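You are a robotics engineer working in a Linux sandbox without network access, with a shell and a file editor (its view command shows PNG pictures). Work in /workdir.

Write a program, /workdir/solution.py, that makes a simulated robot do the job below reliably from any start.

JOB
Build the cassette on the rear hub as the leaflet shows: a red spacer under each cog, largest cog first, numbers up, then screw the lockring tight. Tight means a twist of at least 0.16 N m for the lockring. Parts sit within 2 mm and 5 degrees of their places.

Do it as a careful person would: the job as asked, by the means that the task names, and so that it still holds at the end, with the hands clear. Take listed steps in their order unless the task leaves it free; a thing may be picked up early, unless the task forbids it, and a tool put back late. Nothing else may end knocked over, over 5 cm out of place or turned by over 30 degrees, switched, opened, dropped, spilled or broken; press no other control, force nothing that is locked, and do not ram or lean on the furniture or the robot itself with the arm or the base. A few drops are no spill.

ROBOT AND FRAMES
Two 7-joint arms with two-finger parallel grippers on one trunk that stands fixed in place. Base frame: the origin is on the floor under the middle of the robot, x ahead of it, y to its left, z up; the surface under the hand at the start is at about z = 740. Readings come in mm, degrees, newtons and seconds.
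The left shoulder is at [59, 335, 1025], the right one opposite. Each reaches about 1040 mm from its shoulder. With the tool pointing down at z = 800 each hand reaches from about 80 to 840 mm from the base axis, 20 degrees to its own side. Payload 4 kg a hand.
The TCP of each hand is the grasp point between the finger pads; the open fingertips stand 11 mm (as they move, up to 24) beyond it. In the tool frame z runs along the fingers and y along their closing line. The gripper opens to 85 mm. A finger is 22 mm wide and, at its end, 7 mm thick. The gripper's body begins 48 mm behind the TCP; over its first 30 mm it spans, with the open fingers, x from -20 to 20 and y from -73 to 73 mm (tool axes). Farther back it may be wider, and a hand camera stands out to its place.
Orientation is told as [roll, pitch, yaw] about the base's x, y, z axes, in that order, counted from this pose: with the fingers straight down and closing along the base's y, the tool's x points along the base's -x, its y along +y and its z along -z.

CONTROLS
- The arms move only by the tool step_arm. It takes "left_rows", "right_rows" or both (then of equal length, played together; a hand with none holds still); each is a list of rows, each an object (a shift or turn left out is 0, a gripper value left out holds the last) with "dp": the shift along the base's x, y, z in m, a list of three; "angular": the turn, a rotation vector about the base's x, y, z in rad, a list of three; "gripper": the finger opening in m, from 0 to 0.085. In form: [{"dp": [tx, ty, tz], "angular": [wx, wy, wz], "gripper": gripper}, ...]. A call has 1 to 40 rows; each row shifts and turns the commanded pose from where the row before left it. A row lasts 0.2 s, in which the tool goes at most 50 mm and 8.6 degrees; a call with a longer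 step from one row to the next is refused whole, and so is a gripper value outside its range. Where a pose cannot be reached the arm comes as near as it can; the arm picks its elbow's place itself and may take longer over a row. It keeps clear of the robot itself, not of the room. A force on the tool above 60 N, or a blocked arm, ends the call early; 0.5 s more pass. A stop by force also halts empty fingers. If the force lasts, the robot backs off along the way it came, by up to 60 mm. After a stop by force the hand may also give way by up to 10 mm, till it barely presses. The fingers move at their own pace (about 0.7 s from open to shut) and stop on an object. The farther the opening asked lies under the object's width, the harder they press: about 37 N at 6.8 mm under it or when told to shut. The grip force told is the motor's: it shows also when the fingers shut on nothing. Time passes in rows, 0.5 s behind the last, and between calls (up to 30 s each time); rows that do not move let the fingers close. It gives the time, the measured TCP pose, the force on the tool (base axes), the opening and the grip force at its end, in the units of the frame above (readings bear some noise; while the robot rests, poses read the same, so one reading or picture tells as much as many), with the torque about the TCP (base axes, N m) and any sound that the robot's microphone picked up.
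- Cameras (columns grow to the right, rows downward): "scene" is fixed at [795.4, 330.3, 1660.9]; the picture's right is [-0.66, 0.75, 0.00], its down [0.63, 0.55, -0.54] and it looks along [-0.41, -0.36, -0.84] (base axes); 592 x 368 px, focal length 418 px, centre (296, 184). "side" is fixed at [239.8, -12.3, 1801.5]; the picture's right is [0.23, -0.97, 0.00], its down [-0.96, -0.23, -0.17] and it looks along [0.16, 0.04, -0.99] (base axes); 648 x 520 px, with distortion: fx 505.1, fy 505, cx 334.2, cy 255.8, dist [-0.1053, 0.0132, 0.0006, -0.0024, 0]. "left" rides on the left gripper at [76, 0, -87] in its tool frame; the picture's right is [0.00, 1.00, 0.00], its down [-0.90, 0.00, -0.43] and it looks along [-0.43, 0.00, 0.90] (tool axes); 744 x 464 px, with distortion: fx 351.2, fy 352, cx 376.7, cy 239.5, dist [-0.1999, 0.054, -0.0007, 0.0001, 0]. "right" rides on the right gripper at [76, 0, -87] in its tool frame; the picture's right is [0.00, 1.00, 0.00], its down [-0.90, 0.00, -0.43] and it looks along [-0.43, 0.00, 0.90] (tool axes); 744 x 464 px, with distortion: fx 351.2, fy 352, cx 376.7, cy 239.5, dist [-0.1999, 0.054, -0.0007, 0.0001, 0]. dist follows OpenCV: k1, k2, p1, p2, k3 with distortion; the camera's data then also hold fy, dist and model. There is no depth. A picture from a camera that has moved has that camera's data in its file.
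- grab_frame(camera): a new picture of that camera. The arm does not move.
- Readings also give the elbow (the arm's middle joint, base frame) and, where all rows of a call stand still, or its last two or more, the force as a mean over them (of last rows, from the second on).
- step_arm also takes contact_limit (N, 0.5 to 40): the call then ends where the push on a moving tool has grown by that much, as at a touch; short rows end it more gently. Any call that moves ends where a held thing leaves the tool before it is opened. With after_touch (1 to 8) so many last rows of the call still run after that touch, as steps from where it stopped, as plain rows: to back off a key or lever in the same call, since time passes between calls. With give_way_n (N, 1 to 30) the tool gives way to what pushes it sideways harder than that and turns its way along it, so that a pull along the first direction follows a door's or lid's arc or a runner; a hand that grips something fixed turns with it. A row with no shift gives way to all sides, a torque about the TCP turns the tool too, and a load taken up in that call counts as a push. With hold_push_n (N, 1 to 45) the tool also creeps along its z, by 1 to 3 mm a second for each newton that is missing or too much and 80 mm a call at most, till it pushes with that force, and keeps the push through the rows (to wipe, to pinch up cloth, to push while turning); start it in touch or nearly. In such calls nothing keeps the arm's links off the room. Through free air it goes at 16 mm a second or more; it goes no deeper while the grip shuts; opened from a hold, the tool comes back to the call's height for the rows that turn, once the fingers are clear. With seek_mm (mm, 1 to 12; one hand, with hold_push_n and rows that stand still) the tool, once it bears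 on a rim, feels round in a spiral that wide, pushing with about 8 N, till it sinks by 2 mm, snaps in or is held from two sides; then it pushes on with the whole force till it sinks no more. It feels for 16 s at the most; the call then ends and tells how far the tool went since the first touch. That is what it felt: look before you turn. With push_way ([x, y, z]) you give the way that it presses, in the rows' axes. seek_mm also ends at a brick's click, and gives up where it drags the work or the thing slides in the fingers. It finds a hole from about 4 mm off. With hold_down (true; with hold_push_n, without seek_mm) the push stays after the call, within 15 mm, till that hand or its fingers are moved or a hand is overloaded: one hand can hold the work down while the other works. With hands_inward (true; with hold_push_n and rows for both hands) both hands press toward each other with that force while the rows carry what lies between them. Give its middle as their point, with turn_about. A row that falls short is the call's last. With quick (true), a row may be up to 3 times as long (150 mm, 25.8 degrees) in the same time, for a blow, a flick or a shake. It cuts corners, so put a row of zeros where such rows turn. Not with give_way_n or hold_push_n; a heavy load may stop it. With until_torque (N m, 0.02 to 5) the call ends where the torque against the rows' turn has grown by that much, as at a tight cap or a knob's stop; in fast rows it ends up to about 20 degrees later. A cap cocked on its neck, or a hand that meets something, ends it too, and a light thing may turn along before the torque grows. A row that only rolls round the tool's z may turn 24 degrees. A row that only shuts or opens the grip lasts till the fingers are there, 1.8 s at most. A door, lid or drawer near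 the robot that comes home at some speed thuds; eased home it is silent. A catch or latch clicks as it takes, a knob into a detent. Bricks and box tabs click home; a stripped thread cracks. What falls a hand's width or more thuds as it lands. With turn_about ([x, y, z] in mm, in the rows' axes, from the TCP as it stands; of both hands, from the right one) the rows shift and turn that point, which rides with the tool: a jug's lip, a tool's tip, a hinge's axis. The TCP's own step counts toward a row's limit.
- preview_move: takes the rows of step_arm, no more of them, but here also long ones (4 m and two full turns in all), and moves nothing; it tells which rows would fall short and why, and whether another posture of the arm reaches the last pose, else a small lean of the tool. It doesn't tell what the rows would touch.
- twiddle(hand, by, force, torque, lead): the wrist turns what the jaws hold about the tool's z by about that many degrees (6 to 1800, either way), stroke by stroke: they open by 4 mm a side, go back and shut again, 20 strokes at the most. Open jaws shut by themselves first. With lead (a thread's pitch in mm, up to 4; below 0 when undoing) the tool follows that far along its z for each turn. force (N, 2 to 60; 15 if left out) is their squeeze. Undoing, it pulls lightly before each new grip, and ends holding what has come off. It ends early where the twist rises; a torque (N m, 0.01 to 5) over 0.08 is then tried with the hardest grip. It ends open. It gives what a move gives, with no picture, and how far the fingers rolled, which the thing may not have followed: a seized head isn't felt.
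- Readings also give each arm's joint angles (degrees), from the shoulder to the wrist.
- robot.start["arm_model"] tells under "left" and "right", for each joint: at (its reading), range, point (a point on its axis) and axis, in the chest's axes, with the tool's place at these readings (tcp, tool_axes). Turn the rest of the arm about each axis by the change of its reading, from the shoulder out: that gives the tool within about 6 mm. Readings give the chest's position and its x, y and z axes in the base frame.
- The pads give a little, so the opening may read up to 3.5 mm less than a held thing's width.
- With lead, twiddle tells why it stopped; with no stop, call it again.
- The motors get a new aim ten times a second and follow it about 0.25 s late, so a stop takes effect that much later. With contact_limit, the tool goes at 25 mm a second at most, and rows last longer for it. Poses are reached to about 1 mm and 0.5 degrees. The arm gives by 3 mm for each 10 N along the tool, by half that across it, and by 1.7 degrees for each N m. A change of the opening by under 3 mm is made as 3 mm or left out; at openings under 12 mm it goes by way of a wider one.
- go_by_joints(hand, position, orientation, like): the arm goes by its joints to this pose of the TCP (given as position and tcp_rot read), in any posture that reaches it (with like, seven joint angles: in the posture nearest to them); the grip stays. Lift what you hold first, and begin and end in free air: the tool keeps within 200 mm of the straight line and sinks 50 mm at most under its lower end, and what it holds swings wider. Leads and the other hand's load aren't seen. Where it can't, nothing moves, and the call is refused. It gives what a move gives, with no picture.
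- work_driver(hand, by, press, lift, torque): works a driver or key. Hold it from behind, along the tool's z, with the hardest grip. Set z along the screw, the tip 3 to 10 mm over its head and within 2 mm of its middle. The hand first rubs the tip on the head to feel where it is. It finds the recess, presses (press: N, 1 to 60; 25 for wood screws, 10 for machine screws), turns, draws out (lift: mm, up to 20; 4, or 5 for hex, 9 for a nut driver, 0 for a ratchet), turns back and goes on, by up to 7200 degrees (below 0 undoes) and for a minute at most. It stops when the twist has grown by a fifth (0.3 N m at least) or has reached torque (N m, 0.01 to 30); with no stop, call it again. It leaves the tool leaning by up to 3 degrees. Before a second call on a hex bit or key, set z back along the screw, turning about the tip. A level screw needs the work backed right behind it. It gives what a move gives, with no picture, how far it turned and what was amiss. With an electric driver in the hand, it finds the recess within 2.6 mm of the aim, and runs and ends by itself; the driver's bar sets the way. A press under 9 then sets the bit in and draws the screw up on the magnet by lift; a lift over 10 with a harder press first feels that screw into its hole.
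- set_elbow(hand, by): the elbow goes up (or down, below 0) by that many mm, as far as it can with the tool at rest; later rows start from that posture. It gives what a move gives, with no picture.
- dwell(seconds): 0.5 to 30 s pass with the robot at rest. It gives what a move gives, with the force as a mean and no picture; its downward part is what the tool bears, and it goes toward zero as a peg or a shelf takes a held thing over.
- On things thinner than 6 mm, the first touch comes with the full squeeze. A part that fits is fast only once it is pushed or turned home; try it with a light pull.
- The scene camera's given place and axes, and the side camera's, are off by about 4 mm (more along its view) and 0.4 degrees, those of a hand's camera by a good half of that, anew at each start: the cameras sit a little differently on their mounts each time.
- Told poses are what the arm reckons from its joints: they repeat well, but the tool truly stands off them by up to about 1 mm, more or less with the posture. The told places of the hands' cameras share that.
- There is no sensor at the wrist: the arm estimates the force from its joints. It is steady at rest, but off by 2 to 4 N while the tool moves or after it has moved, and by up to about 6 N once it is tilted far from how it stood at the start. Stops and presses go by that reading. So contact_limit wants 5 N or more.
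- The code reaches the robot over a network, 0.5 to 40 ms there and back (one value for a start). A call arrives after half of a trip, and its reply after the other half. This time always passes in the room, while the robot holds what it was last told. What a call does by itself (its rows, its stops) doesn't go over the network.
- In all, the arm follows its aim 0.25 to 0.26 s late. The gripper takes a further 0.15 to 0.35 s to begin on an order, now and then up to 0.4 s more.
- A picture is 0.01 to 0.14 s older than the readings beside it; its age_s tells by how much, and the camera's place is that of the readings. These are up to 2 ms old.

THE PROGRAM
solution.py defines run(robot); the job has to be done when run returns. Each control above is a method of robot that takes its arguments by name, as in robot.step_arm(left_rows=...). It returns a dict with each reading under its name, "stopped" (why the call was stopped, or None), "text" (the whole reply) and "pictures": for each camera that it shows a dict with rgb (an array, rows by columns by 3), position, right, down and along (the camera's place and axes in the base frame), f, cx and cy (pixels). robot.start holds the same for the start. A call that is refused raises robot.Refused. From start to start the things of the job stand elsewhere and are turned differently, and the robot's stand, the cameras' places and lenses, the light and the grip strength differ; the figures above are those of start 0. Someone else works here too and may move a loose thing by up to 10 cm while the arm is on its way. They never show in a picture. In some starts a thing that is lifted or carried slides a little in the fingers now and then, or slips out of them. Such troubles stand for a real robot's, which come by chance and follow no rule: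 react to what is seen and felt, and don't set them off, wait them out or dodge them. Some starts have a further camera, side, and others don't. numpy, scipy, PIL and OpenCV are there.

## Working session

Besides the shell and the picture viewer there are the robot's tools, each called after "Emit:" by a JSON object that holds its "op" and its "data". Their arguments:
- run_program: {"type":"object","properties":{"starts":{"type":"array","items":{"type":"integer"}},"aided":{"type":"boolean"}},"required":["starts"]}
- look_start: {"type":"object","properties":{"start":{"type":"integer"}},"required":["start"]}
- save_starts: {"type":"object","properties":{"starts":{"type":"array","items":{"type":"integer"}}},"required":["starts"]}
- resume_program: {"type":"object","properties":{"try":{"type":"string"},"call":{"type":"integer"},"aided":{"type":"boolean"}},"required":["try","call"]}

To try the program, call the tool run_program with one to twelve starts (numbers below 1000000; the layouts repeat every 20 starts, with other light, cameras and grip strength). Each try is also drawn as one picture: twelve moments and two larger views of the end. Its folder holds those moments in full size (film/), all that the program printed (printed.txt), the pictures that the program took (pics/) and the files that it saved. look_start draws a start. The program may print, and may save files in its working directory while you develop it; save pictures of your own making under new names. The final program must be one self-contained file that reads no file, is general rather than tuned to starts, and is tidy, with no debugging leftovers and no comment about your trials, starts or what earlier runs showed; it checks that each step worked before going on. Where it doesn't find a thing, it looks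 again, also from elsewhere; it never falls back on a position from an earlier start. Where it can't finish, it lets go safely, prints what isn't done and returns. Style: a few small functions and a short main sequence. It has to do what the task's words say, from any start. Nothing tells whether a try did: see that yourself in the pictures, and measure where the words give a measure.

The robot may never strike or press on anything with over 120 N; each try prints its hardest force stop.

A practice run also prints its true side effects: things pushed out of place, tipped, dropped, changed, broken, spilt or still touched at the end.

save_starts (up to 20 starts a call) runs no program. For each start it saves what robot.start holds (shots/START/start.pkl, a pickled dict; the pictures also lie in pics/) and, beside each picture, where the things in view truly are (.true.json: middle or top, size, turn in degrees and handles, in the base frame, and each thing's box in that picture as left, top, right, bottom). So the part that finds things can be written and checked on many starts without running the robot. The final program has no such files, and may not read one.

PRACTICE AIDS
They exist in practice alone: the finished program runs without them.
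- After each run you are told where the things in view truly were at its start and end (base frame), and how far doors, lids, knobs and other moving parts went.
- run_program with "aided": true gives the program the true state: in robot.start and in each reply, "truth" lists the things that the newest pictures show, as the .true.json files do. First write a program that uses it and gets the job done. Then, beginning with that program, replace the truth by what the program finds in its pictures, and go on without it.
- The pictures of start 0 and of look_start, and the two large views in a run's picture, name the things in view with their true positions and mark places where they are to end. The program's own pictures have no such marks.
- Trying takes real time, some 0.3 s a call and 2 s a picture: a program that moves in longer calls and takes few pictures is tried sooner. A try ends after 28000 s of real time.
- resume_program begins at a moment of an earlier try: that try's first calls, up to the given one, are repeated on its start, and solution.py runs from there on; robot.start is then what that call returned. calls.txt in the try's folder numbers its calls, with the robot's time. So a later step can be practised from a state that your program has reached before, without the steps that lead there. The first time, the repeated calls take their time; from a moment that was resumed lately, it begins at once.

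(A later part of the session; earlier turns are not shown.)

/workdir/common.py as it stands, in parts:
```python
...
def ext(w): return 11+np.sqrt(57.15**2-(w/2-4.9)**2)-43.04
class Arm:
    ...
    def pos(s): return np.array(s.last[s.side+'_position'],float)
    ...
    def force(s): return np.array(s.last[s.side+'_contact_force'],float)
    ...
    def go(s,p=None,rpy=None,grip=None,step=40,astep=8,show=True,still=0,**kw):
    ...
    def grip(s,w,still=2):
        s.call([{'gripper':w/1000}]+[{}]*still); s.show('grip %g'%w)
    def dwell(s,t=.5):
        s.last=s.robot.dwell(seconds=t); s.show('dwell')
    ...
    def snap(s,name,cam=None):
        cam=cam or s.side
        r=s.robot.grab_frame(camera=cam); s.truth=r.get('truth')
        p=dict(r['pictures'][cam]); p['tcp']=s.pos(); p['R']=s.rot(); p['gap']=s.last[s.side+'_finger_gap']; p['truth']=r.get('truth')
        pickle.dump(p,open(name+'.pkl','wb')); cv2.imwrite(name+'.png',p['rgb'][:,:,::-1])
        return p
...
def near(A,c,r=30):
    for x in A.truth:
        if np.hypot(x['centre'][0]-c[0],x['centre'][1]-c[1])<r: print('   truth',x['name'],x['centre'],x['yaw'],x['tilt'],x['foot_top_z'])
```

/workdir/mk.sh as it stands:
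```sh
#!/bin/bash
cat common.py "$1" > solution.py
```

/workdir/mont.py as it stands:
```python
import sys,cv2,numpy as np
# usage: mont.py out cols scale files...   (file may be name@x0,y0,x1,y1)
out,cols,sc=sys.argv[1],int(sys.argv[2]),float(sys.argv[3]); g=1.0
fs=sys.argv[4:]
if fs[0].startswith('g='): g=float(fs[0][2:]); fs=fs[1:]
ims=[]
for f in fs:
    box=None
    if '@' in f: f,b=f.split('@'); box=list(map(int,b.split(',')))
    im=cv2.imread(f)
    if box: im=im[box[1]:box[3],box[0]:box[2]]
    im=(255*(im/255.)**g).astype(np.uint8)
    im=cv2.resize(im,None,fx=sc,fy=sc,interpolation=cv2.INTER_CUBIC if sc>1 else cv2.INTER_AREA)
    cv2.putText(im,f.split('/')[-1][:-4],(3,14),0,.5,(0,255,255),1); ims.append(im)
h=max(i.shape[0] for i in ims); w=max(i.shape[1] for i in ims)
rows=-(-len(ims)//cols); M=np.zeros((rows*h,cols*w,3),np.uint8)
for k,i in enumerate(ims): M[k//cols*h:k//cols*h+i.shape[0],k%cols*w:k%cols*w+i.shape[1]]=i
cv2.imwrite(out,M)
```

View /workdir/start0/pics/000_scene.png

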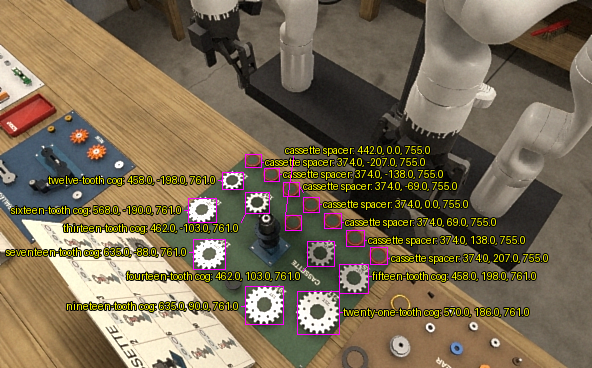

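```bash
cd /workdir && ls runs/002_start0 runs/012_start0 runs/011_start0 runs/005_start0 v; cat e9.py; cat e1.py; cat shots/3/pics/000_scene.true.json | head -60
```

```text
runs/002_start0:
a_15.pkl
a_15.png
a_21.pkl
a_21.png
a_21side.pkl
a_21side.png
a_hub.pkl
a_hub.png
a_hub2.pkl
a_hub2.png
a_hub3.pkl
a_hub3.png
a_leaf.pkl
a_leaf.png
a_leaf2.pkl
a_leaf2.png
a_leaf3.pkl
a_leaf3.png
a_lock.pkl
a_lock.png
a_side0.pkl
a_side0.png
a_side1.pkl
a_side1.png
a_sp.pkl
a_sp.png
a_top.pkl
a_top.png
calls.txt
film
film.png
pics
printed.txt
solution.py

runs/005_start0:
c_0.pkl
c_0.png
c_1.pkl
c_1.png
c_2.pkl
c_2.png
c_3.pkl
c_3.png
c_4.pkl
c_4.png
calls.txt
film
film.png
pics
printed.txt
solution.py

runs/011_start0:
calls.txt
d_3.pkl
d_3.png
d_4.pkl
d_4.png
d_5.pkl
d_5.png
d_6.pkl
d_6.png
d_7.pkl
d_7.png
film
film.png
pics
printed.txt
solution.py

runs/012_start0:
calls.txt
film
film.png
pics
printed.txt
solution.py
t_0_0_0.pkl
t_0_0_0.png
t_0_0_10.pkl
t_0_0_10.png
t_0_0_20.pkl
t_0_0_20.png
t_0_0_3.pkl
t_0_0_3.png
t_0_0_40.pkl
t_0_0_40.png
t_0_0_6.pkl
t_0_0_6.png
t_0_1_0.pkl
t_0_1_0.png
t_0_2_0.pkl
t_0_2_0.png
t_1_0_0.pkl
t_1_0_0.png
t_2_0_0.pkl
t_2_0_0.png
t_3_0_0.pkl
t_3_0_0.png

v:
a.png
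b.png
m1.png
H=np.array([525,0.])
def spacer(L,C,k):
    L.go([*C,930],[0,0,0],grip=52,show=False)
    L.go([*C,790],show=False)
    L.go([*C,752+ext(41)],still=1,step=8,show=False)
    L.grip(30); off=L.pos()[:2]-C
    L.go([*C,800],step=10,show=False)
    L.go([*C,890+ext(41)+8],show=False)
    L.go([*(H+off),890+ext(41)+8],show=False)
    L.go([*(H+off),890+ext(41)],still=2)
    L.go([*(H+off),850.5+4.8*k+ext(41)],step=2,contact_limit=8)
    L.grip(50); L.go([*H,930],show=False)
def run(robot):
    L=Arm(robot,'left')
    Rr=Arm(robot,'right'); Rr.go([380,-330,1100],[0,0,0])
    spacer(L,np.array([442,0.]),0)
    C=np.array([570,186.]); z=752+ext(85)
    L.go([601,186,930],[0,0,0],grip=85,show=False)
    L.go([601,186,780],show=False)
    L.go([601,186,z],step=6,still=1)
    for d in (13,9,5,1):
        L.go([570+d,186,z],step=2,still=1); 
    L.go([L.pos()[0]+1,186,z],step=3,still=2)
    L.snap('d_3'); near(L,C); off=L.pos()[:2]-C
    L.go(L.p+[0,0,6],step=2,still=2);L.snap('d_4'); near(L,C)
    L.go([L.p[0],186,925]);
    L.go([*(H+off),925],step=30,still=2); L.snap('d_5'); near(L,H)
    L.go([*(H+off),z+893-760],still=2); L.snap('d_6'); near(L,H)
    L.go(L.p+[0,0,-10],step=.5,contact_limit=5); L.dwell(); L.snap('d_7'); near(L,H)
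def run(robot):
    L=Arm(robot,'left'); Rr=Arm(robot,'right')
    r=Rr.go([380,-330,1100],[0,0,0])
    print(r['text']); print(r.keys(), r.get('pictures',{}).keys())
    L.go([560,0,1000],[0,0,0]); L.snap('a_top')
    L.go([524,0,925],[0,0,0]); L.snap('a_hub')
    L.go([570,0,925],[0,0,0]); L.snap('a_hub2')
    L.go([524,0,925],[0,0,90]); L.snap('a_hub3')
    L.go([570,186,925],[0,0,0])
    L.go([570,186,790],[0,0,0]); L.snap('a_21')
    L.go([470,198,790],[0,0,0]); L.snap('a_15')
    L.go([384,138,780],[0,0,0]); L.snap('a_sp')
    L.go([400,100,1000],[0,0,0])
    L.go([640,0,960],[0,-40,0]); L.snap('a_leaf')
    L.go([660,70,930],[0,-40,0]); L.snap('a_leaf2')
    L.go([660,-70,930],[0,-40,0]); L.snap('a_leaf3')
    L.go([640,0,950],[0,0,0]); 
    L.go([650,0,930],[0,0,0]); L.snap('a_lock')
    L.go([440,0,950],[0,-30,0]); L.snap('a_side0')
    L.go([470,0,870],[0,-50,0]); L.snap('a_side1')
    L.go([400,0,1000],[0,0,0])
    L.go([400,200,1000],[0,0,0])
    L.go([480,190,790],[0,-40,0]); L.snap('a_21side')
    L.go([400,200,1000],[0,0,0])
{"time_s": 0.0, "things": [{"name": "cassette spacer", "centre": [324.0, 157.0, 755.0], "size": [41.0, 41.0, 3.0], "yaw": -90.0, "tilt": 0, "foot_top_z": [754.0, 757.0], "box": [224, 181, 238, 191]}, {"name": "twenty-one-tooth cog", "centre": [520.0, 136.0, 761.0], "size": [89.0, 89.0, 2.0], "yaw": -90.0, "tilt": 0, "foot_top_z": [760.0, 762.0], "box": [282, 166, 312, 184]}, {"name": "cassette spacer", "centre": [324.0, 88.0, 755.0], "size": [41.0, 41.0, 3.0], "yaw": -90.0, "tilt": 0, "foot_top_z": [754.0, 757.0], "box": [230, 195, 245, 205]}, {"name": "nineteen-tooth cog", "centre": [585.0, 40.0, 761.0], "size": [81.0, 81.0, 2.0], "yaw": -90.0, "tilt": 0, "foot_top_z": [760.0, 762.0], "box": [315, 180, 344, 198]}, {"name": "cassette spacer",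 "centre": [324.0, 19.0, 755.0], "size": [41.0, 41.0, 3.0], "yaw": -90.0, "tilt": 0, "foot_top_z": [754.0, 757.0], "box": [237, 210, 252, 220]}, {"name": "seventeen-tooth cog", "centre": [585.0, -138.0, 761.0], "size": [73.0, 73.0, 2.0], "yaw": -90.0, "tilt": 0, "foot_top_z": [760.0, 762.0], "box": [343, 218, 371, 237]}, {"name": "cassette spacer", "centre": [324.0, -50.0, 755.0], "size": [41.0, 41.0, 3.0], "yaw": -90.0, "tilt": 0, "foot_top_z": [754.0, 757.0], "box": [243, 225, 259, 237]}, {"name": "sixteen-tooth cog", "centre": [518.0, -240.0, 761.0], "size": [69.0, 69.0, 2.0], "yaw": -90.0, "tilt": 0, "foot_top_z": [760.0, 762.0], "box": [336, 250, 365, 271]}, {"name": "cassette spacer", "centre": [324.0, -119.0, 755.0], "size": [41.0, 41.0, 3.0], "yaw": -90.0, "tilt": 0, "foot_top_z": [754.0, 757.0], "box": [251, 242, 267, 255]}, {"name": "fifteen-tooth cog", "centre": [408.0, 148.0, 761.0], "size": [65.0, 65.0, 2.0], "yaw": -90.0, "tilt": 0, "foot_top_z": [760.0, 762.0], "box": [248, 173, 271, 187]}, {"name": "cassette spacer", "centre": [324.0, -188.0, 755.0], "size": [41.0, 41.0, 3.0], "yaw": -90.0, "tilt": 0, "foot_top_z": [754.0, 757.0], "box": [259, 261, 276, 274]}, {"name": "fourteen-tooth cog", "centre": [412.0, 53.0, 761.0], "size": [61.0, 61.0, 2.0], "yaw": -90.0, "tilt": 0, "foot_top_z": [760.0, 762.0], "box": [260, 192, 282, 206]}, {"name": "cassette spacer", "centre": [324.0, -257.0, 755.0], "size": [41.0, 41.0, 3.0], "yaw": -90.0, "tilt": 0, "foot_top_z": [754.0, 757.0], "box": [268, 281, 286, 295]}, {"name": "thirteen-tooth cog", "centre": [412.0, -153.0, 761.0], "size": [57.0, 57.0, 2.0], "yaw": -90.0, "tilt": 0, "foot_top_z": [760.0, 762.0], "box": [285, 239, 309, 256]}, {"name": "cassette spacer", "centre": [392.0, -50.0, 755.0], "size": [41.0, 41.0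, 3.0], "yaw": -90.0, "tilt": 0, "foot_top_z": [754.0, 757.0], "box": [268, 219, 284, 231]}, {"name": "twelve-tooth cog", "centre": [408.0, -248.0, 761.0], "size": [53.0, 53.0, 2.0], "yaw": -89.0, "tilt": 0, "foot_top_z": [760.0, 762.0], "box": [298, 265, 321, 283]}]}
```

View /workdir/start0/pics/000_left.png

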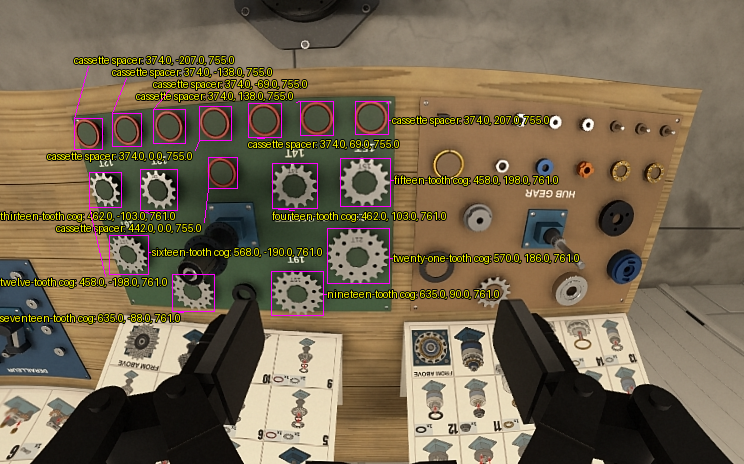

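```bash
cd /workdir && python mont.py v/a.png 2 1 g=0.7 runs/002_start0/a_hub.png runs/002_start0/a_lock.png runs/002_start0/a_side0.png runs/002_start0/a_21side.png runs/002_start0/a_21.png runs/012_start0/t_0_0_0.png
```

```text
(no output)
```

View /workdir/v/a.png

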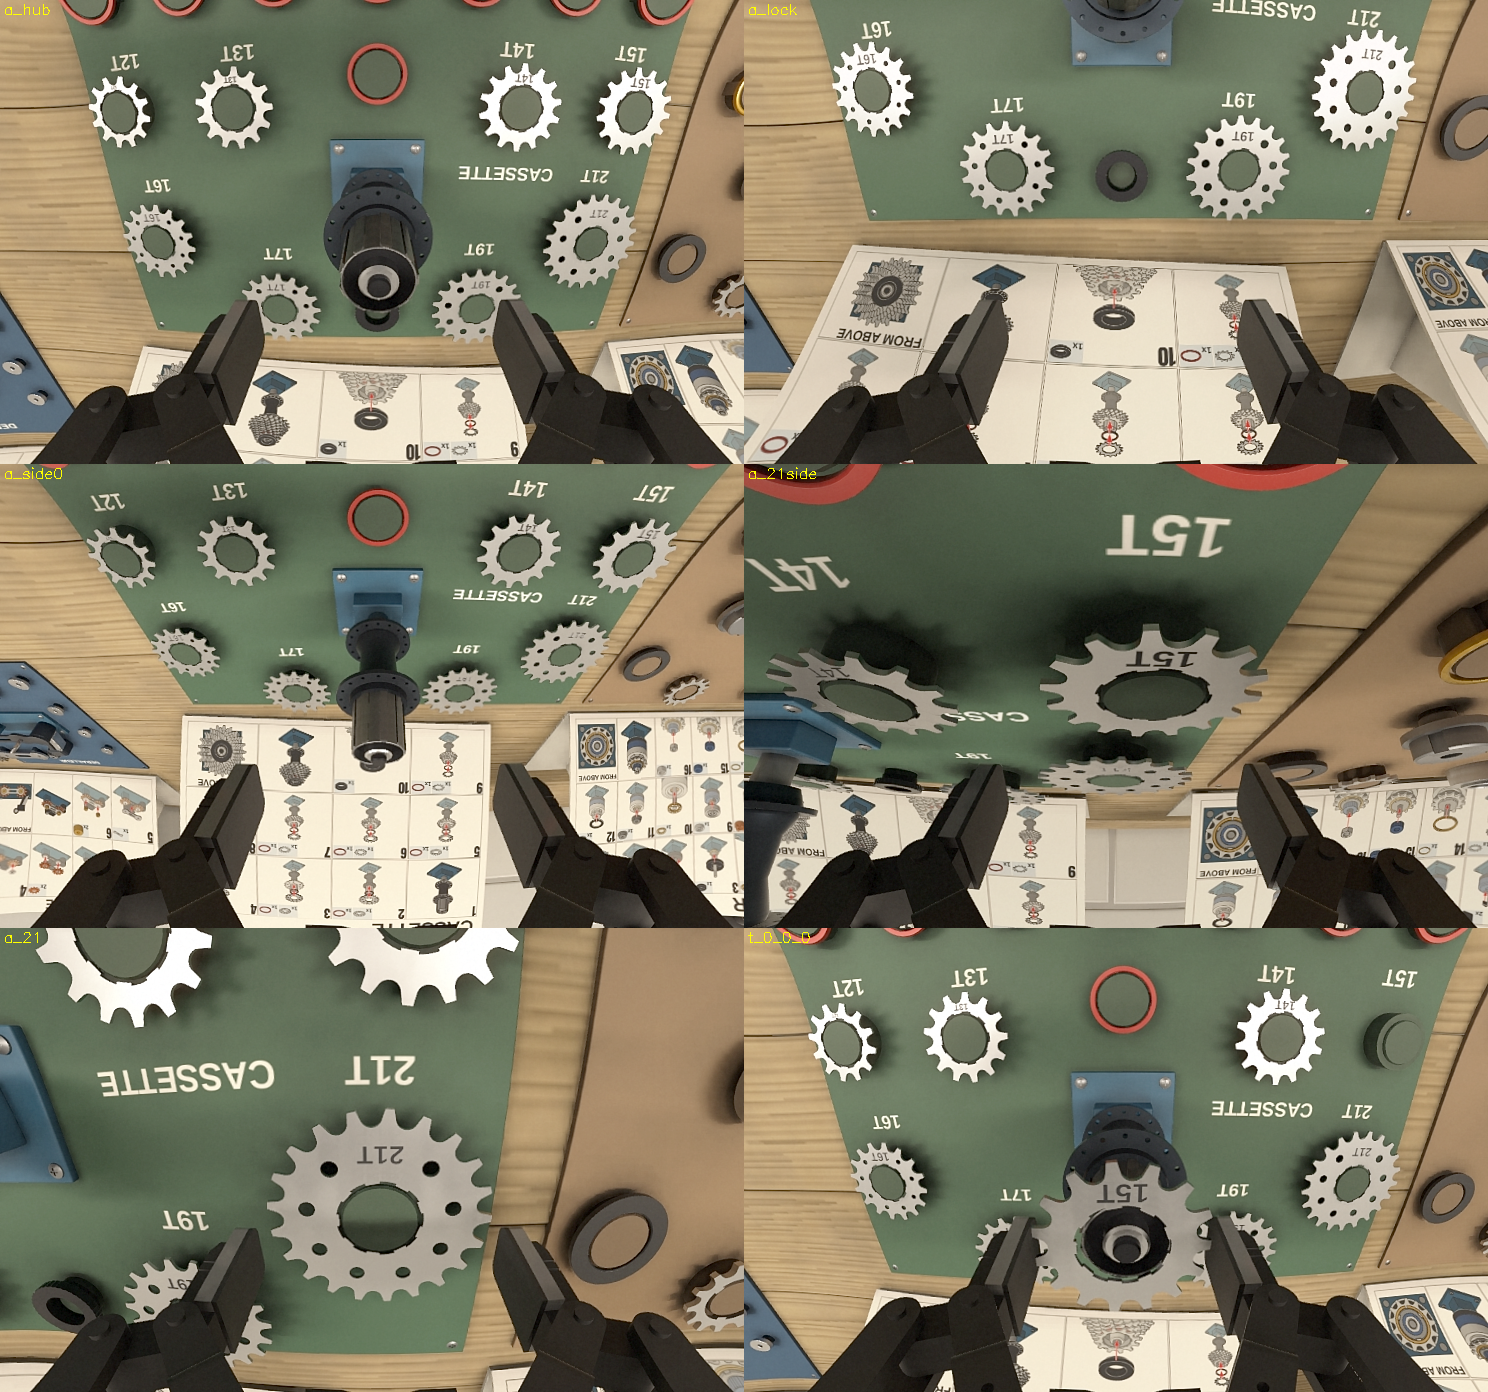

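```bash
cd /workdir && cat runs/011_start0/printed.txt | cut -c1-220 | tail -32; cat > e11.py <<'EOF'
H=np.array([525,0.])
def run(robot):
    L=Arm(robot,'left')
    C=np.array([570,186.]); e=ext(85)
    L.go([597,186,930],[0,0,0],grip=85,show=False)
    L.go([597,186,780],show=False)
    L.go([597,186,758+e],step=6,still=1)
    for d,z in ((21,758),(17,756),(13,753.5),(9,751),(5,748.5),(1,746),(-3,743.5)):
        L.go([570+d,186,z+e],step=2,still=1); 
    L.snap('d_2'); near(L,C)
    L.go(L.pos()+[0,0,0],step=3,still=2)
    L.snap('d_3'); near(L,C); off=L.pos()[:2]-C; z=L.pos()[2]
    L.go(L.p+[0,0,6],step=2,still=2);L.snap('d_4'); near(L,C)
    L.go([L.p[0],186,925]);
    L.go([*(H+off),925],step=30,still=2); L.snap('d_5'); near(L,H)
    L.dwell(20); L.snap('d_5b'); near(L,H)
    L.go([*(H+off),z+895-760],still=2); L.snap('d_6'); near(L,H)
    L.go(L.p+[0,0,-12],step=.5,contact_limit=5); L.dwell(); L.snap('d_7'); near(L,H)
EOF
./mk.sh e11.py
```

```text
go r t 1.5 p [379.4, -330.6, 1099.4] err [-0.6, -0.6, -0.6] rot [0.1, -0.1, 0.0] F [0.6, 2.0, -2.8] T [-0.27, 0.04, 0.09] gap 85.2 0.1 stop None
grip 30 l t 9.3 p [442.4, -0.6, 775.6] err [0.4, -0.6, 0.7] rot [0.0, 0.1, 0.1] F [-0.4, 1.6, 0.6] T [-0.08, 0.05, 0.0] gap 41.2 33.5 stop None
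go l t 14.1 p [526.1, -1.0, 913.8] err [0.7, -0.4, 0.9] rot [0.0, 0.0, 0.1] F [-1.2, 0.1, -0.1] T [0.2, -0.06, 0.02] gap 41.2 34.5 stop None
go l t 18.6 p [525.4, 0.0, 873.9] err [0.0, 0.6, 0.5] rot [0.1, 0.2, 0.2] F [-4.7, 3.8, 2.5] T [0.02, -0.54, -0.09] gap 41.2 34.3 stop None
grip 50 l t 20.1 p [525.2, -1.1, 873.8] err [-0.2, -0.5, 0.4] rot [-0.2, -0.1, 0.2] F [-2.6, 0.4, -0.1] T [-0.02, -0.41, -0.05] gap 50.4 0.1 stop None
go l t 25.4 p [601.3, 185.8, 762.4] err [0.3, -0.2, -0.6] rot [0.0, 0.0, 0.1] F [-3.3, 0.2, 0.4] T [0.1, -0.41, -0.13] gap 85.2 0.0 stop None
go l t 28.0 p [589.8, 186.0, 763.6] err [6.8, 0.0, 0.6] rot [-0.2, -0.6, 0.3] F [8.5, 0.6, -2.2] T [0.04, -0.31, -0.27] gap 86.0 0.1 stop None
go l t 29.1 p [589.3, 186.1, 764.1] err [10.3, 0.1, 1.1] rot [-0.2, -1.0, 0.4] F [13.3, -0.1, -4.7] T [0.18, -0.44, -0.28] gap 86.4 1.3 stop None
go l t 30.2 p [588.9, 186.3, 764.8] err [13.9, 0.3, 1.8] rot [-0.3, -1.4, 0.5] F [19.8, -1.6, -5.8] T [0.17, -0.4, -0.23] gap 86.4 0.5 stop None
go l t 31.4 p [572.9, 185.3, 765.7] err [1.9, -0.7, 2.7] rot [-0.1, -0.2, 0.1] F [-1.0, -0.9, 3.1] T [0.3, -0.41, -0.07] gap 86.4 0.4 stop None
go l t 32.7 p [574.5, 186.1, 763.2] err [0.6, 0.1, 0.2] rot [-0.1, 0.1, 0.2] F [-2.3, 0.5, -0.4] T [-0.06, -0.53, -0.06] gap 85.2 0.0 stop None
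   truth twenty-one-tooth cog [552.0, 186.0, 760.0] -88.0 19 [743.0, 776.0]
go l t 34.2 p [574.7, 185.8, 769.0] err [0.8, -0.2, 0.0] rot [-0.1, 0.0, 0.1] F [-1.3, 1.0, -1.9] T [-0.02, -0.3, -0.2] gap 85.2 0.1 stop None
   truth twenty-one-tooth cog [552.0, 186.0, 759.0] -89.0 19 [743.0, 776.0]
go l t 36.4 p [573.7, 185.8, 924.4] err [-0.2, -0.2, -0.6] rot [-0.1, 0.0, 0.1] F [-0.9, 0.2, -0.2] T [0.11, -0.22, -0.15] gap 85.2 0.1 stop None
go l t 39.5 p [529.9, -0.2, 925.1] err [0.4, -0.3, 0.1] rot [-0.1, 0.0, 0.1] F [-3.1, -0.8, -2.0] T [0.2, -0.43, -0.06] gap 85.2 0.1 stop None
   truth cassette spacer [525.0, 0.0, 853.0] -90.0 0 [852.0, 855.0]
go l t 40.6 p [530.3, -0.7, 896.1] err [0.8, -0.8, 0.1] rot [0.0, 0.0, 0.1] F [-1.3, 1.9, -2.0] T [-0.02, -0.1, -0.1] gap 85.2 0.0 stop None
   truth cassette spacer [525.0, 0.0, 853.0] -90.0 0 [852.0, 855.0]
go l t 45.2 p [530.4, -0.1, 886.3] err [0.9, -0.2, 0.3] rot [0.0, 0.0, 0.1] F [-0.8, 0.0, -1.1] T [0.3, -0.11, 0.05] gap 85.2 0.1 stop None
dwell l t 46.3 p [530.6, -0.3, 885.8] err [1.1, -0.4, -0.2] rot [-0.1, 0.0, 0.1] F [-1.8, -0.7, -0.7] T [0.4, -0.26, 0.09] gap 85.2 0.1 stop None
   truth cassette spacer [525.0, 0.0, 853.0] -90.0 0 [852.0, 855.0]
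```

Emit:
{"op": "run_program", "data": {"starts": [0], "aided": true}}

```text
start 0: the program ran to its end; ended at 51 s after 25 calls; force stops 0; side effects: cog is still touched; picture: runs/013_start0/film.png
truly, at the start (base frame, mm): cassette spacer middle [374.0, 207.0, 755.0], turned -90.0 degrees; twenty-one-tooth cog middle [570.0, 186.0, 761.0], turned -90.0 degrees; cassette spacer middle [374.0, 138.0, 755.0], turned -90.0 degrees; nineteen-tooth cog middle [635.0, 90.0, 761.0], turned -90.0 degrees; cassette spacer middle [374.0, 69.0, 755.0], turned -90.0 degrees; seventeen-tooth cog middle [635.0, -88.0, 761.0], turned -90.0 degrees; cassette spacer middle [374.0, 0.0, 755.0], turned -90.0 degrees; sixteen-tooth cog middle [568.0, -190.0, 761.0], turned -90.0 degrees; cassette spacer middle [374.0, -69.0, 755.0], turned -90.0 degrees; fifteen-tooth cog middle [458.0, 198.0, 761.0], turned -90.0 degrees; cassette spacer middle [374.0, -138.0, 755.0], turned -90.0 degrees; fourteen-tooth cog middle [462.0, 103.0, 761.0], turned -90.0 degrees; cassette spacer middle [374.0, -207.0, 755.0], turned -90.0 degrees; thirteen-tooth cog middle [462.0, -103.0, 761.0], turned -90.0 degrees; cassette spacer middle [442.0, 0.0, 755.0], turned -90.0 degrees; twelve-tooth cog middle [458.0, -198.0, 761.0], turned -90.0 degrees
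truly, at the end (base frame, mm): cassette spacer middle [374.0, 207.0, 755.0], turned -90.0 degrees; twenty-one-tooth cog middle [525.0, -1.0, 889.0], turned -89.0 degrees; cassette spacer middle [374.0, 138.0, 755.0], turned -90.0 degrees; nineteen-tooth cog middle [635.0, 90.0, 761.0], turned -90.0 degrees; cassette spacer middle [374.0, 69.0, 755.0], turned -90.0 degrees; seventeen-tooth cog middle [635.0, -88.0, 761.0], turned -90.0 degrees; cassette spacer middle [374.0, 0.0, 755.0], turned -90.0 degrees; sixteen-tooth cog middle [568.0, -190.0, 761.0], turned -90.0 degrees; cassette spacer middle [374.0, -69.0, 755.0], turned -90.0 degrees; fifteen-tooth cog middle [458.0, 198.0, 761.0], turned -90.0 degrees; cassette spacer middle [374.0, -138.0, 755.0], turned -90.0 degrees; fourteen-tooth cog middle [462.0, 103.0, 761.0], turned -90.0 degrees; cassette spacer middle [374.0, -207.0, 755.0], turned -90.0 degrees; thirteen-tooth cog middle [462.0, -103.0, 761.0], turned -90.0 degrees; cassette spacer middle [442.0, 0.0, 755.0], turned -90.0 degrees; twelve-tooth cog middle [458.0, -198.0, 761.0], turned -90.0 degrees
 0.1, 4.4] rot [-0.1, -0.7, 0.3] F [7.9, -0.7, 2.6] T [0.22, -0.2, -0.12] gap 86.0 1.2 stop None
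go l t 11.2 p [589.8, 186.3, 768.6] err [10.8, 0.3, 6.6] rot [-0.2, -1.1, 0.3] F [14.1, -1.9, 3.4] T [0.27, -0.21, -0.11] gap 86.0 0.7 stop None
go l t 12.6 p [589.4, 186.3, 768.5] err [14.4, 0.3, 9.0] rot [-0.2, -1.5, 0.4] F [17.7, -2.2, 5.1] T [0.28, -0.21, -0.1] gap 86.4 1.0 stop None
go l t 13.9 p [588.9, 186.1, 768.3] err [17.9, 0.1, 11.3] rot [-0.3, -1.9, 0.4] F [21.1, -2.0, 7.3] T [0.31, -0.29, -0.1] gap 86.4 0.9 stop None
go l t 15.2 p [588.5, 186.2, 768.0] err [21.5, 0.2, 13.5] rot [-0.5, -2.3, 0.5] F [26.8, -2.5, 7.6] T [0.33, -0.25, -0.17] gap 86.8 0.8 stop None
   truth twenty-one-tooth cog [569.0, 186.0, 761.0] -88.0 0 [760.0, 762.0]
go l t 18.0 p [589.4, 185.9, 768.3] err [0.9, -0.3, 0.3] rot [0.0, 0.1, 0.1] F [-0.9, -0.6, -0.6] T [0.27, -0.19, -0.14] gap 86.8 1.0 stop None
   truth twenty-one-tooth cog [569.0, 186.0, 762.0] -89.0 1 [760.0, 764.0]
go l t 19.6 p [589.8, 185.3, 774.6] err [1.3, -0.9, 0.6] rot [0.0, 0.0, 0.1] F [-1.8, -0.6, -1.0] T [0.11, -0.26, -0.18] gap 86.8 1.1 stop None
   truth twenty-one-tooth cog [570.0, 185.0, 768.0] -89.0 1 [766.0, 770.0]
go l t 21.0 p [588.8, 185.9, 925.9] err [0.3, -0.1, 0.9] rot [-0.1, 0.0, 0.1] F [-1.7, 0.1, -2.1] T [0.12, -0.25, -0.11] gap 86.8 1.1 stop None
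go l t 23.3 p [545.3, -0.2, 925.6] err [0.9, -0.1, 0.6] rot [0.0, 0.1, 0.1] F [-0.2, 0.3, -1.3] T [0.38, -0.12, -0.17] gap 86.8 1.0 stop None
   truth twenty-one-tooth cog [525.0, 0.0, 919.0] -89.0 1 [917.0, 921.0]
dwell l t 43.9 p [545.4, -0.1, 925.8] err [1.0, -0.0, 0.8] rot [0.0, 0.0, 0.1] F [-0.2, 0.3, -1.4] T [0.39, -0.12, -0.16] gap 86.8 0.8 stop None
   truth twenty-one-tooth cog [525.0, 0.0, 919.0] -89.0 1 [918.0, 921.0]
go l t 45.1 p [545.1, -0.5, 903.7] err [0.7, -0.4, 0.4] rot [0.0, 0.0, 0.1] F [-0.7, -0.3, -2.1] T [0.19, -0.18, -0.15] gap 86.8 1.1 stop None
   truth twenty-one-tooth cog [525.0, -1.0, 897.0] -89.0 1 [896.0, 899.0]
go l t 50.1 p [545.1, -0.3, 895.4] err [0.0, 0.0, 0.0] rot [0.1, 0.1, 0.1] F [-2.6, 1.7, 0.2] T [0.0, -0.48, -0.07] gap 86.8 1.3 stop stopped in row 22 (left hand): the force on the tool changed by as much as was asked; the commanded pose now lies on the row's line, as far along as the tool got
dwell l t 51.2 p [545.1, -0.4, 895.5] err [0.0, -0.1, 0.1] rot [0.0, 0.0, 0.1] F [-2.8, 1.8, -0.6] T [-0.03, -0.51, -0.07] gap 86.8 0.8 stop None
   truth twenty-one-tooth cog [525.0, -1.0, 889.0] -89.0 1 [888.0, 891.0]
```

```bash
cd /workdir && head -8 runs/013_start0/printed.txt | cut -c1-200; python mont.py v/a.png 2 1 g=0.7 runs/013_start0/d_2.png runs/013_start0/d_4.png runs/013_start0/d_6.png runs/013_start0/d_7.png
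```

```text
go l t 5.9 p [597.2, 185.6, 769.3] err [0.2, -0.4, 0.3] rot [0.0, 0.1, 0.1] F [-2.7, -0.5, -0.5] T [0.12, -0.48, -0.11] gap 85.2 0.1 stop None
go l t 7.2 p [591.4, 185.9, 769.3] err [0.4, -0.1, 0.3] rot [0.0, 0.0, 0.1] F [-0.9, 0.2, -0.9] T [0.13, -0.17, -0.09] gap 85.2 0.3 stop None
go l t 8.6 p [590.8, 186.0, 769.1] err [3.8, 0.0, 2.1] rot [0.0, -0.3, 0.2] F [2.5, -0.3, 0.1] T [0.22, -0.41, -0.12] gap 85.6 0.3 stop None
go l t 9.9 p [590.3, 186.1, 768.9] err [7.3, 0.1, 4.4] rot [-0.1, -0.7, 0.3] F [7.9, -0.7, 2.6] T [0.22, -0.2, -0.12] gap 86.0 1.2 stop None
go l t 11.2 p [589.8, 186.3, 768.6] err [10.8, 0.3, 6.6] rot [-0.2, -1.1, 0.3] F [14.1, -1.9, 3.4] T [0.27, -0.21, -0.11] gap 86.0 0.7 stop None
go l t 12.6 p [589.4, 186.3, 768.5] err [14.4, 0.3, 9.0] rot [-0.2, -1.5, 0.4] F [17.7, -2.2, 5.1] T [0.28, -0.21, -0.1] gap 86.4 1.0 stop None
go l t 13.9 p [588.9, 186.1, 768.3] err [17.9, 0.1, 11.3] rot [-0.3, -1.9, 0.4] F [21.1, -2.0, 7.3] T [0.31, -0.29, -0.1] gap 86.4 0.9 stop None
go l t 15.2 p [588.5, 186.2, 768.0] err [21.5, 0.2, 13.5] rot [-0.5, -2.3, 0.5] F [26.8, -2.5, 7.6] T [0.33, -0.25, -0.17] gap 86.8 0.8 stop None
```

View /workdir/v/a.png

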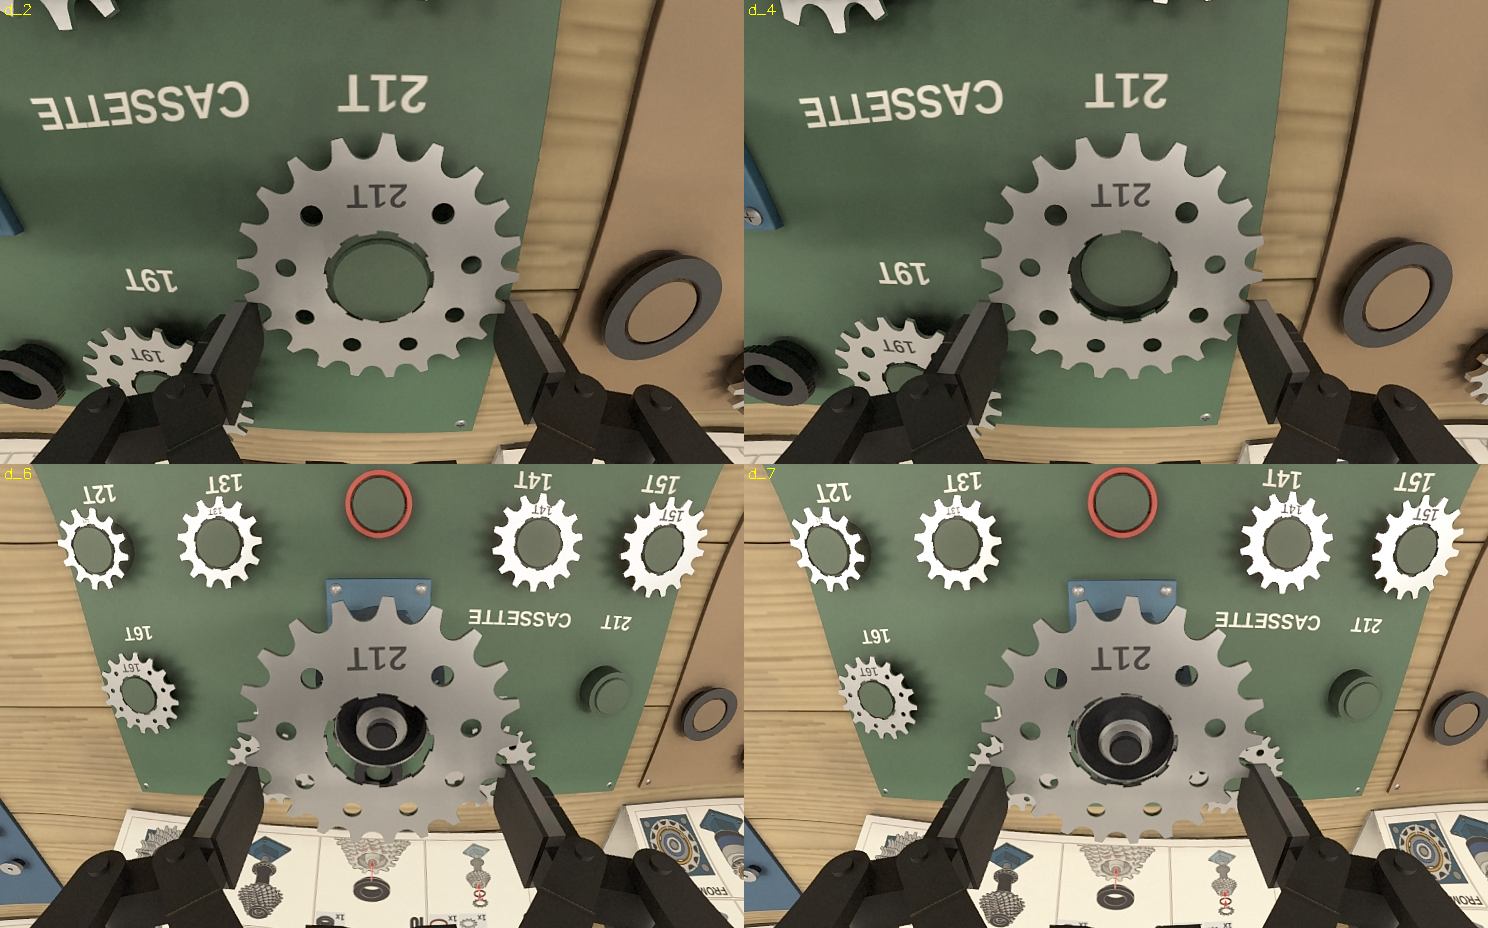

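```bash
cd /workdir && cat > e12.py <<'EOF'
H=np.array([525.6,0.7])
def run(robot):
    L=Arm(robot,'left')
    C=np.array([458,198.]); z=757+ext(65)
    L.go([*C,930],[0,0,0],grip=75,show=False)
    L.go([*C,790],show=False)
    L.go([*C,z],step=6,still=1); L.grip(54); z=L.pos()[2]
    L.go([*C,790],step=8,show=False)
    L.go([*C,925],show=False)
    top=z+888.5-760
    L.go([*H,925],show=False)
    rng=np.random.default_rng(0); good=[]
    for i in range(50):
        p=H+rng.uniform(-1.3,1.3,2)
        L.go([*p,top+3],still=2,step=5,show=False); a=L.pos()
        r=L.go([*p,top-4],step=1,contact_limit=5,still=1,show=False); b=L.pos()
        ok=b[2]<top-2
        if ok: good.append(b[:2])
        print('T',ok,np.round(p,1),a[:2],b[:2],round(b[2]-top,1),L.force(),L.last['left_tcp_rot'],flush=True)
        if i%5==0: L.snap('t_%d_%d'%(i,ok))
        L.go([*p,top+3],step=4,show=False)
    print('centre',np.mean(good,0))
    p=np.mean(good,0)
    for yaw in (1,2,3,4,6,10,20,40):
        L.go([*p,top+3],[0,0,yaw],still=2,step=5,show=False)
        r=L.go([*p,top-1],step=1,contact_limit=5,still=1,show=False)
        r=L.go(hold_push_n=8,seek_mm=2,still=2); print(yaw,r['text'][:400]); L.snap('y_%d'%yaw); near(L,H)
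        L.p=L.pos(); L.go([L.p[0],L.p[1],top+3],step=4,show=False)
EOF
./mk.sh e12.py
```

```text
(no output)
```

Emit:
{"op": "run_program", "data": {"starts": [0], "aided": true}}

```text
start 0: the program ran to its end; ended at 352 s after 207 calls; force stops 0; side effects: cog is still touched; picture: runs/014_start0/film.png
truly, at the start (base frame, mm): cassette spacer middle [374.0, 207.0, 755.0], turned -90.0 degrees; twenty-one-tooth cog middle [570.0, 186.0, 761.0], turned -90.0 degrees; cassette spacer middle [374.0, 138.0, 755.0], turned -90.0 degrees; nineteen-tooth cog middle [635.0, 90.0, 761.0], turned -90.0 degrees; cassette spacer middle [374.0, 69.0, 755.0], turned -90.0 degrees; seventeen-tooth cog middle [635.0, -88.0, 761.0], turned -90.0 degrees; cassette spacer middle [374.0, 0.0, 755.0], turned -90.0 degrees; sixteen-tooth cog middle [568.0, -190.0, 761.0], turned -90.0 degrees; cassette spacer middle [374.0, -69.0, 755.0], turned -90.0 degrees; fifteen-tooth cog middle [458.0, 198.0, 761.0], turned -90.0 degrees; cassette spacer middle [374.0, -138.0, 755.0], turned -90.0 degrees; fourteen-tooth cog middle [462.0, 103.0, 761.0], turned -90.0 degrees; cassette spacer middle [374.0, -207.0, 755.0], turned -90.0 degrees; thirteen-tooth cog middle [462.0, -103.0, 761.0], turned -90.0 degrees; cassette spacer middle [442.0, 0.0, 755.0], turned -90.0 degrees; twelve-tooth cog middle [458.0, -198.0, 761.0], turned -90.0 degrees
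truly, at the end (base frame, mm): cassette spacer middle [374.0, 207.0, 755.0], turned -90.0 degrees; twenty-one-tooth cog middle [570.0, 186.0, 761.0], turned -90.0 degrees; cassette spacer middle [374.0, 138.0, 755.0], turned -90.0 degrees; nineteen-tooth cog middle [635.0, 90.0, 761.0], turned -90.0 degrees; cassette spacer middle [374.0, 69.0, 755.0], turned -90.0 degrees; seventeen-tooth cog middle [635.0, -88.0, 761.0], turned -90.0 degrees; cassette spacer middle [374.0, 0.0, 755.0], turned -90.0 degrees; sixteen-tooth cog middle [568.0, -190.0, 761.0], turned -90.0 degrees; cassette spacer middle [374.0, -69.0, 755.0], turned -90.0 degrees; fifteen-tooth cog middle [517.0, -1.0, 891.0], turned -59.0 degrees; cassette spacer middle [374.0, -138.0, 755.0], turned -90.0 degrees; fourteen-tooth cog middle [462.0, 103.0, 761.0], turned -90.0 degrees; cassette spacer middle [374.0, -207.0, 755.0], turned -90.0 degrees; thirteen-tooth cog middle [462.0, -103.0, 761.0], turned -90.0 degrees; cassette spacer middle [442.0, 0.0, 755.0], turned -90.0 degrees; twelve-tooth cog middle [458.0, -198.0, 761.0], turned -90.0 degrees
 sides; the commanded pose is now the measured one
6 clock: 290.6
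left_position: [526.1, 0.7, 864.7]
left_tcp_rot: [1.6, -0.7, 1.3]
left_contact_force: [-2.2, -1.3, 0.7]
left_mean force: [-2.11, 1.04, 4.72]
left_ft_torque: [0.25, -0.37, 0.03]
left_finger_gap: 64.8
left_grip_force: 33.4
left_joint angles: [20.3, 48.9, -31.5, 72.9, 27.3, 66.0, 124.3]
left_elbow: [358.1, 226.1, 1304.0]
right_position: [418.9, -189.9, 1105.6]
right_tcp_rot: [0.0, 0.0, 0
   truth fifteen-tooth cog [525.0, 1.0, 853.0] -89.0 0 [852.0, 854.0]
go l t 306.6 p [525.4, 0.3, 864.7] err [0.0, 0.0, 0.0] rot [1.8, -0.8, 1.9] F [-0.8, 0.5, 1.8] T [0.01, -0.18, -0.09] gap 64.8 34.0 stop stopped in row 3 (left hand): it sank and bears again, or is held from two sides; the commanded pose is now the measured one
10 clock: 306.6
left_position: [525.4, 0.3, 864.7]
left_tcp_rot: [1.8, -0.8, 1.9]
left_contact_force: [-0.8, 0.5, 1.8]
left_mean force: [-1.86, -0.11, 5.02]
left_ft_torque: [0.01, -0.18, -0.09]
left_finger_gap: 64.8
left_grip_force: 34.0
left_joint angles: [20.5, 49.0, -31.5, 72.8, 27.5, 66.1, 123.5]
left_elbow: [357.0, 226.1, 1304.0]
right_position: [419.0, -189.8, 1105.6]
right_tcp_rot: [0.0, 0.0, 
   truth fifteen-tooth cog [525.0, 1.0, 853.0] -88.0 0 [852.0, 854.0]
go l t 329.4 p [525.6, 0.6, 899.9] err [0.1, -0.1, -2.5] rot [1.5, -1.3, 11.7] F [3.0, 1.0, 8.0] T [0.29, -0.31, -0.12] gap 64.8 33.5 stop None
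20 clock: 329.4
left_position: [525.6, 0.6, 899.9]
left_tcp_rot: [1.5, -1.3, 11.7]
left_contact_force: [3.0, 1.0, 8.0]
left_mean force: [-1.52, 0.83, 7.05]
left_ft_torque: [0.29, -0.31, -0.12]
left_finger_gap: 64.8
left_grip_force: 33.5
left_joint angles: [21.1, 46.2, -30.5, 70.4, 25.0, 70.0, 115.8]
left_elbow: [343.1, 227.0, 1317.9]
right_position: [418.9, -189.7, 1105.7]
right_tcp_rot: [0.0, -0.1, 
   truth fifteen-tooth cog [525.0, 1.0, 889.0] -79.0 1 [888.0, 891.0]
go l t 350.6 p [519.7, -1.1, 899.3] err [-2.0, -1.7, -0.7] rot [1.4, -0.9, 30.1] F [-0.3, -0.6, 5.9] T [0.33, -0.3, -0.18] gap 64.8 34.3 stop None
40 clock: 350.6
left_position: [519.7, -1.1, 899.3]
left_tcp_rot: [1.4, -0.9, 30.1]
left_contact_force: [-0.3, -0.6, 5.9]
left_mean force: [-2.55, -0.23, 7.09]
left_ft_torque: [0.33, -0.3, -0.18]
left_finger_gap: 64.8
left_grip_force: 34.3
left_joint angles: [22.9, 45.5, -26.9, 70.6, 21.5, 69.7, 99.2]
left_elbow: [336.8, 220.1, 1321.9]
right_position: [418.9, -189.9, 1105.6]
right_tcp_rot: [0.0, 0.0,
   truth fifteen-tooth cog [519.0, -1.0, 889.0] -60.0 4 [885.0, 892.0]
```

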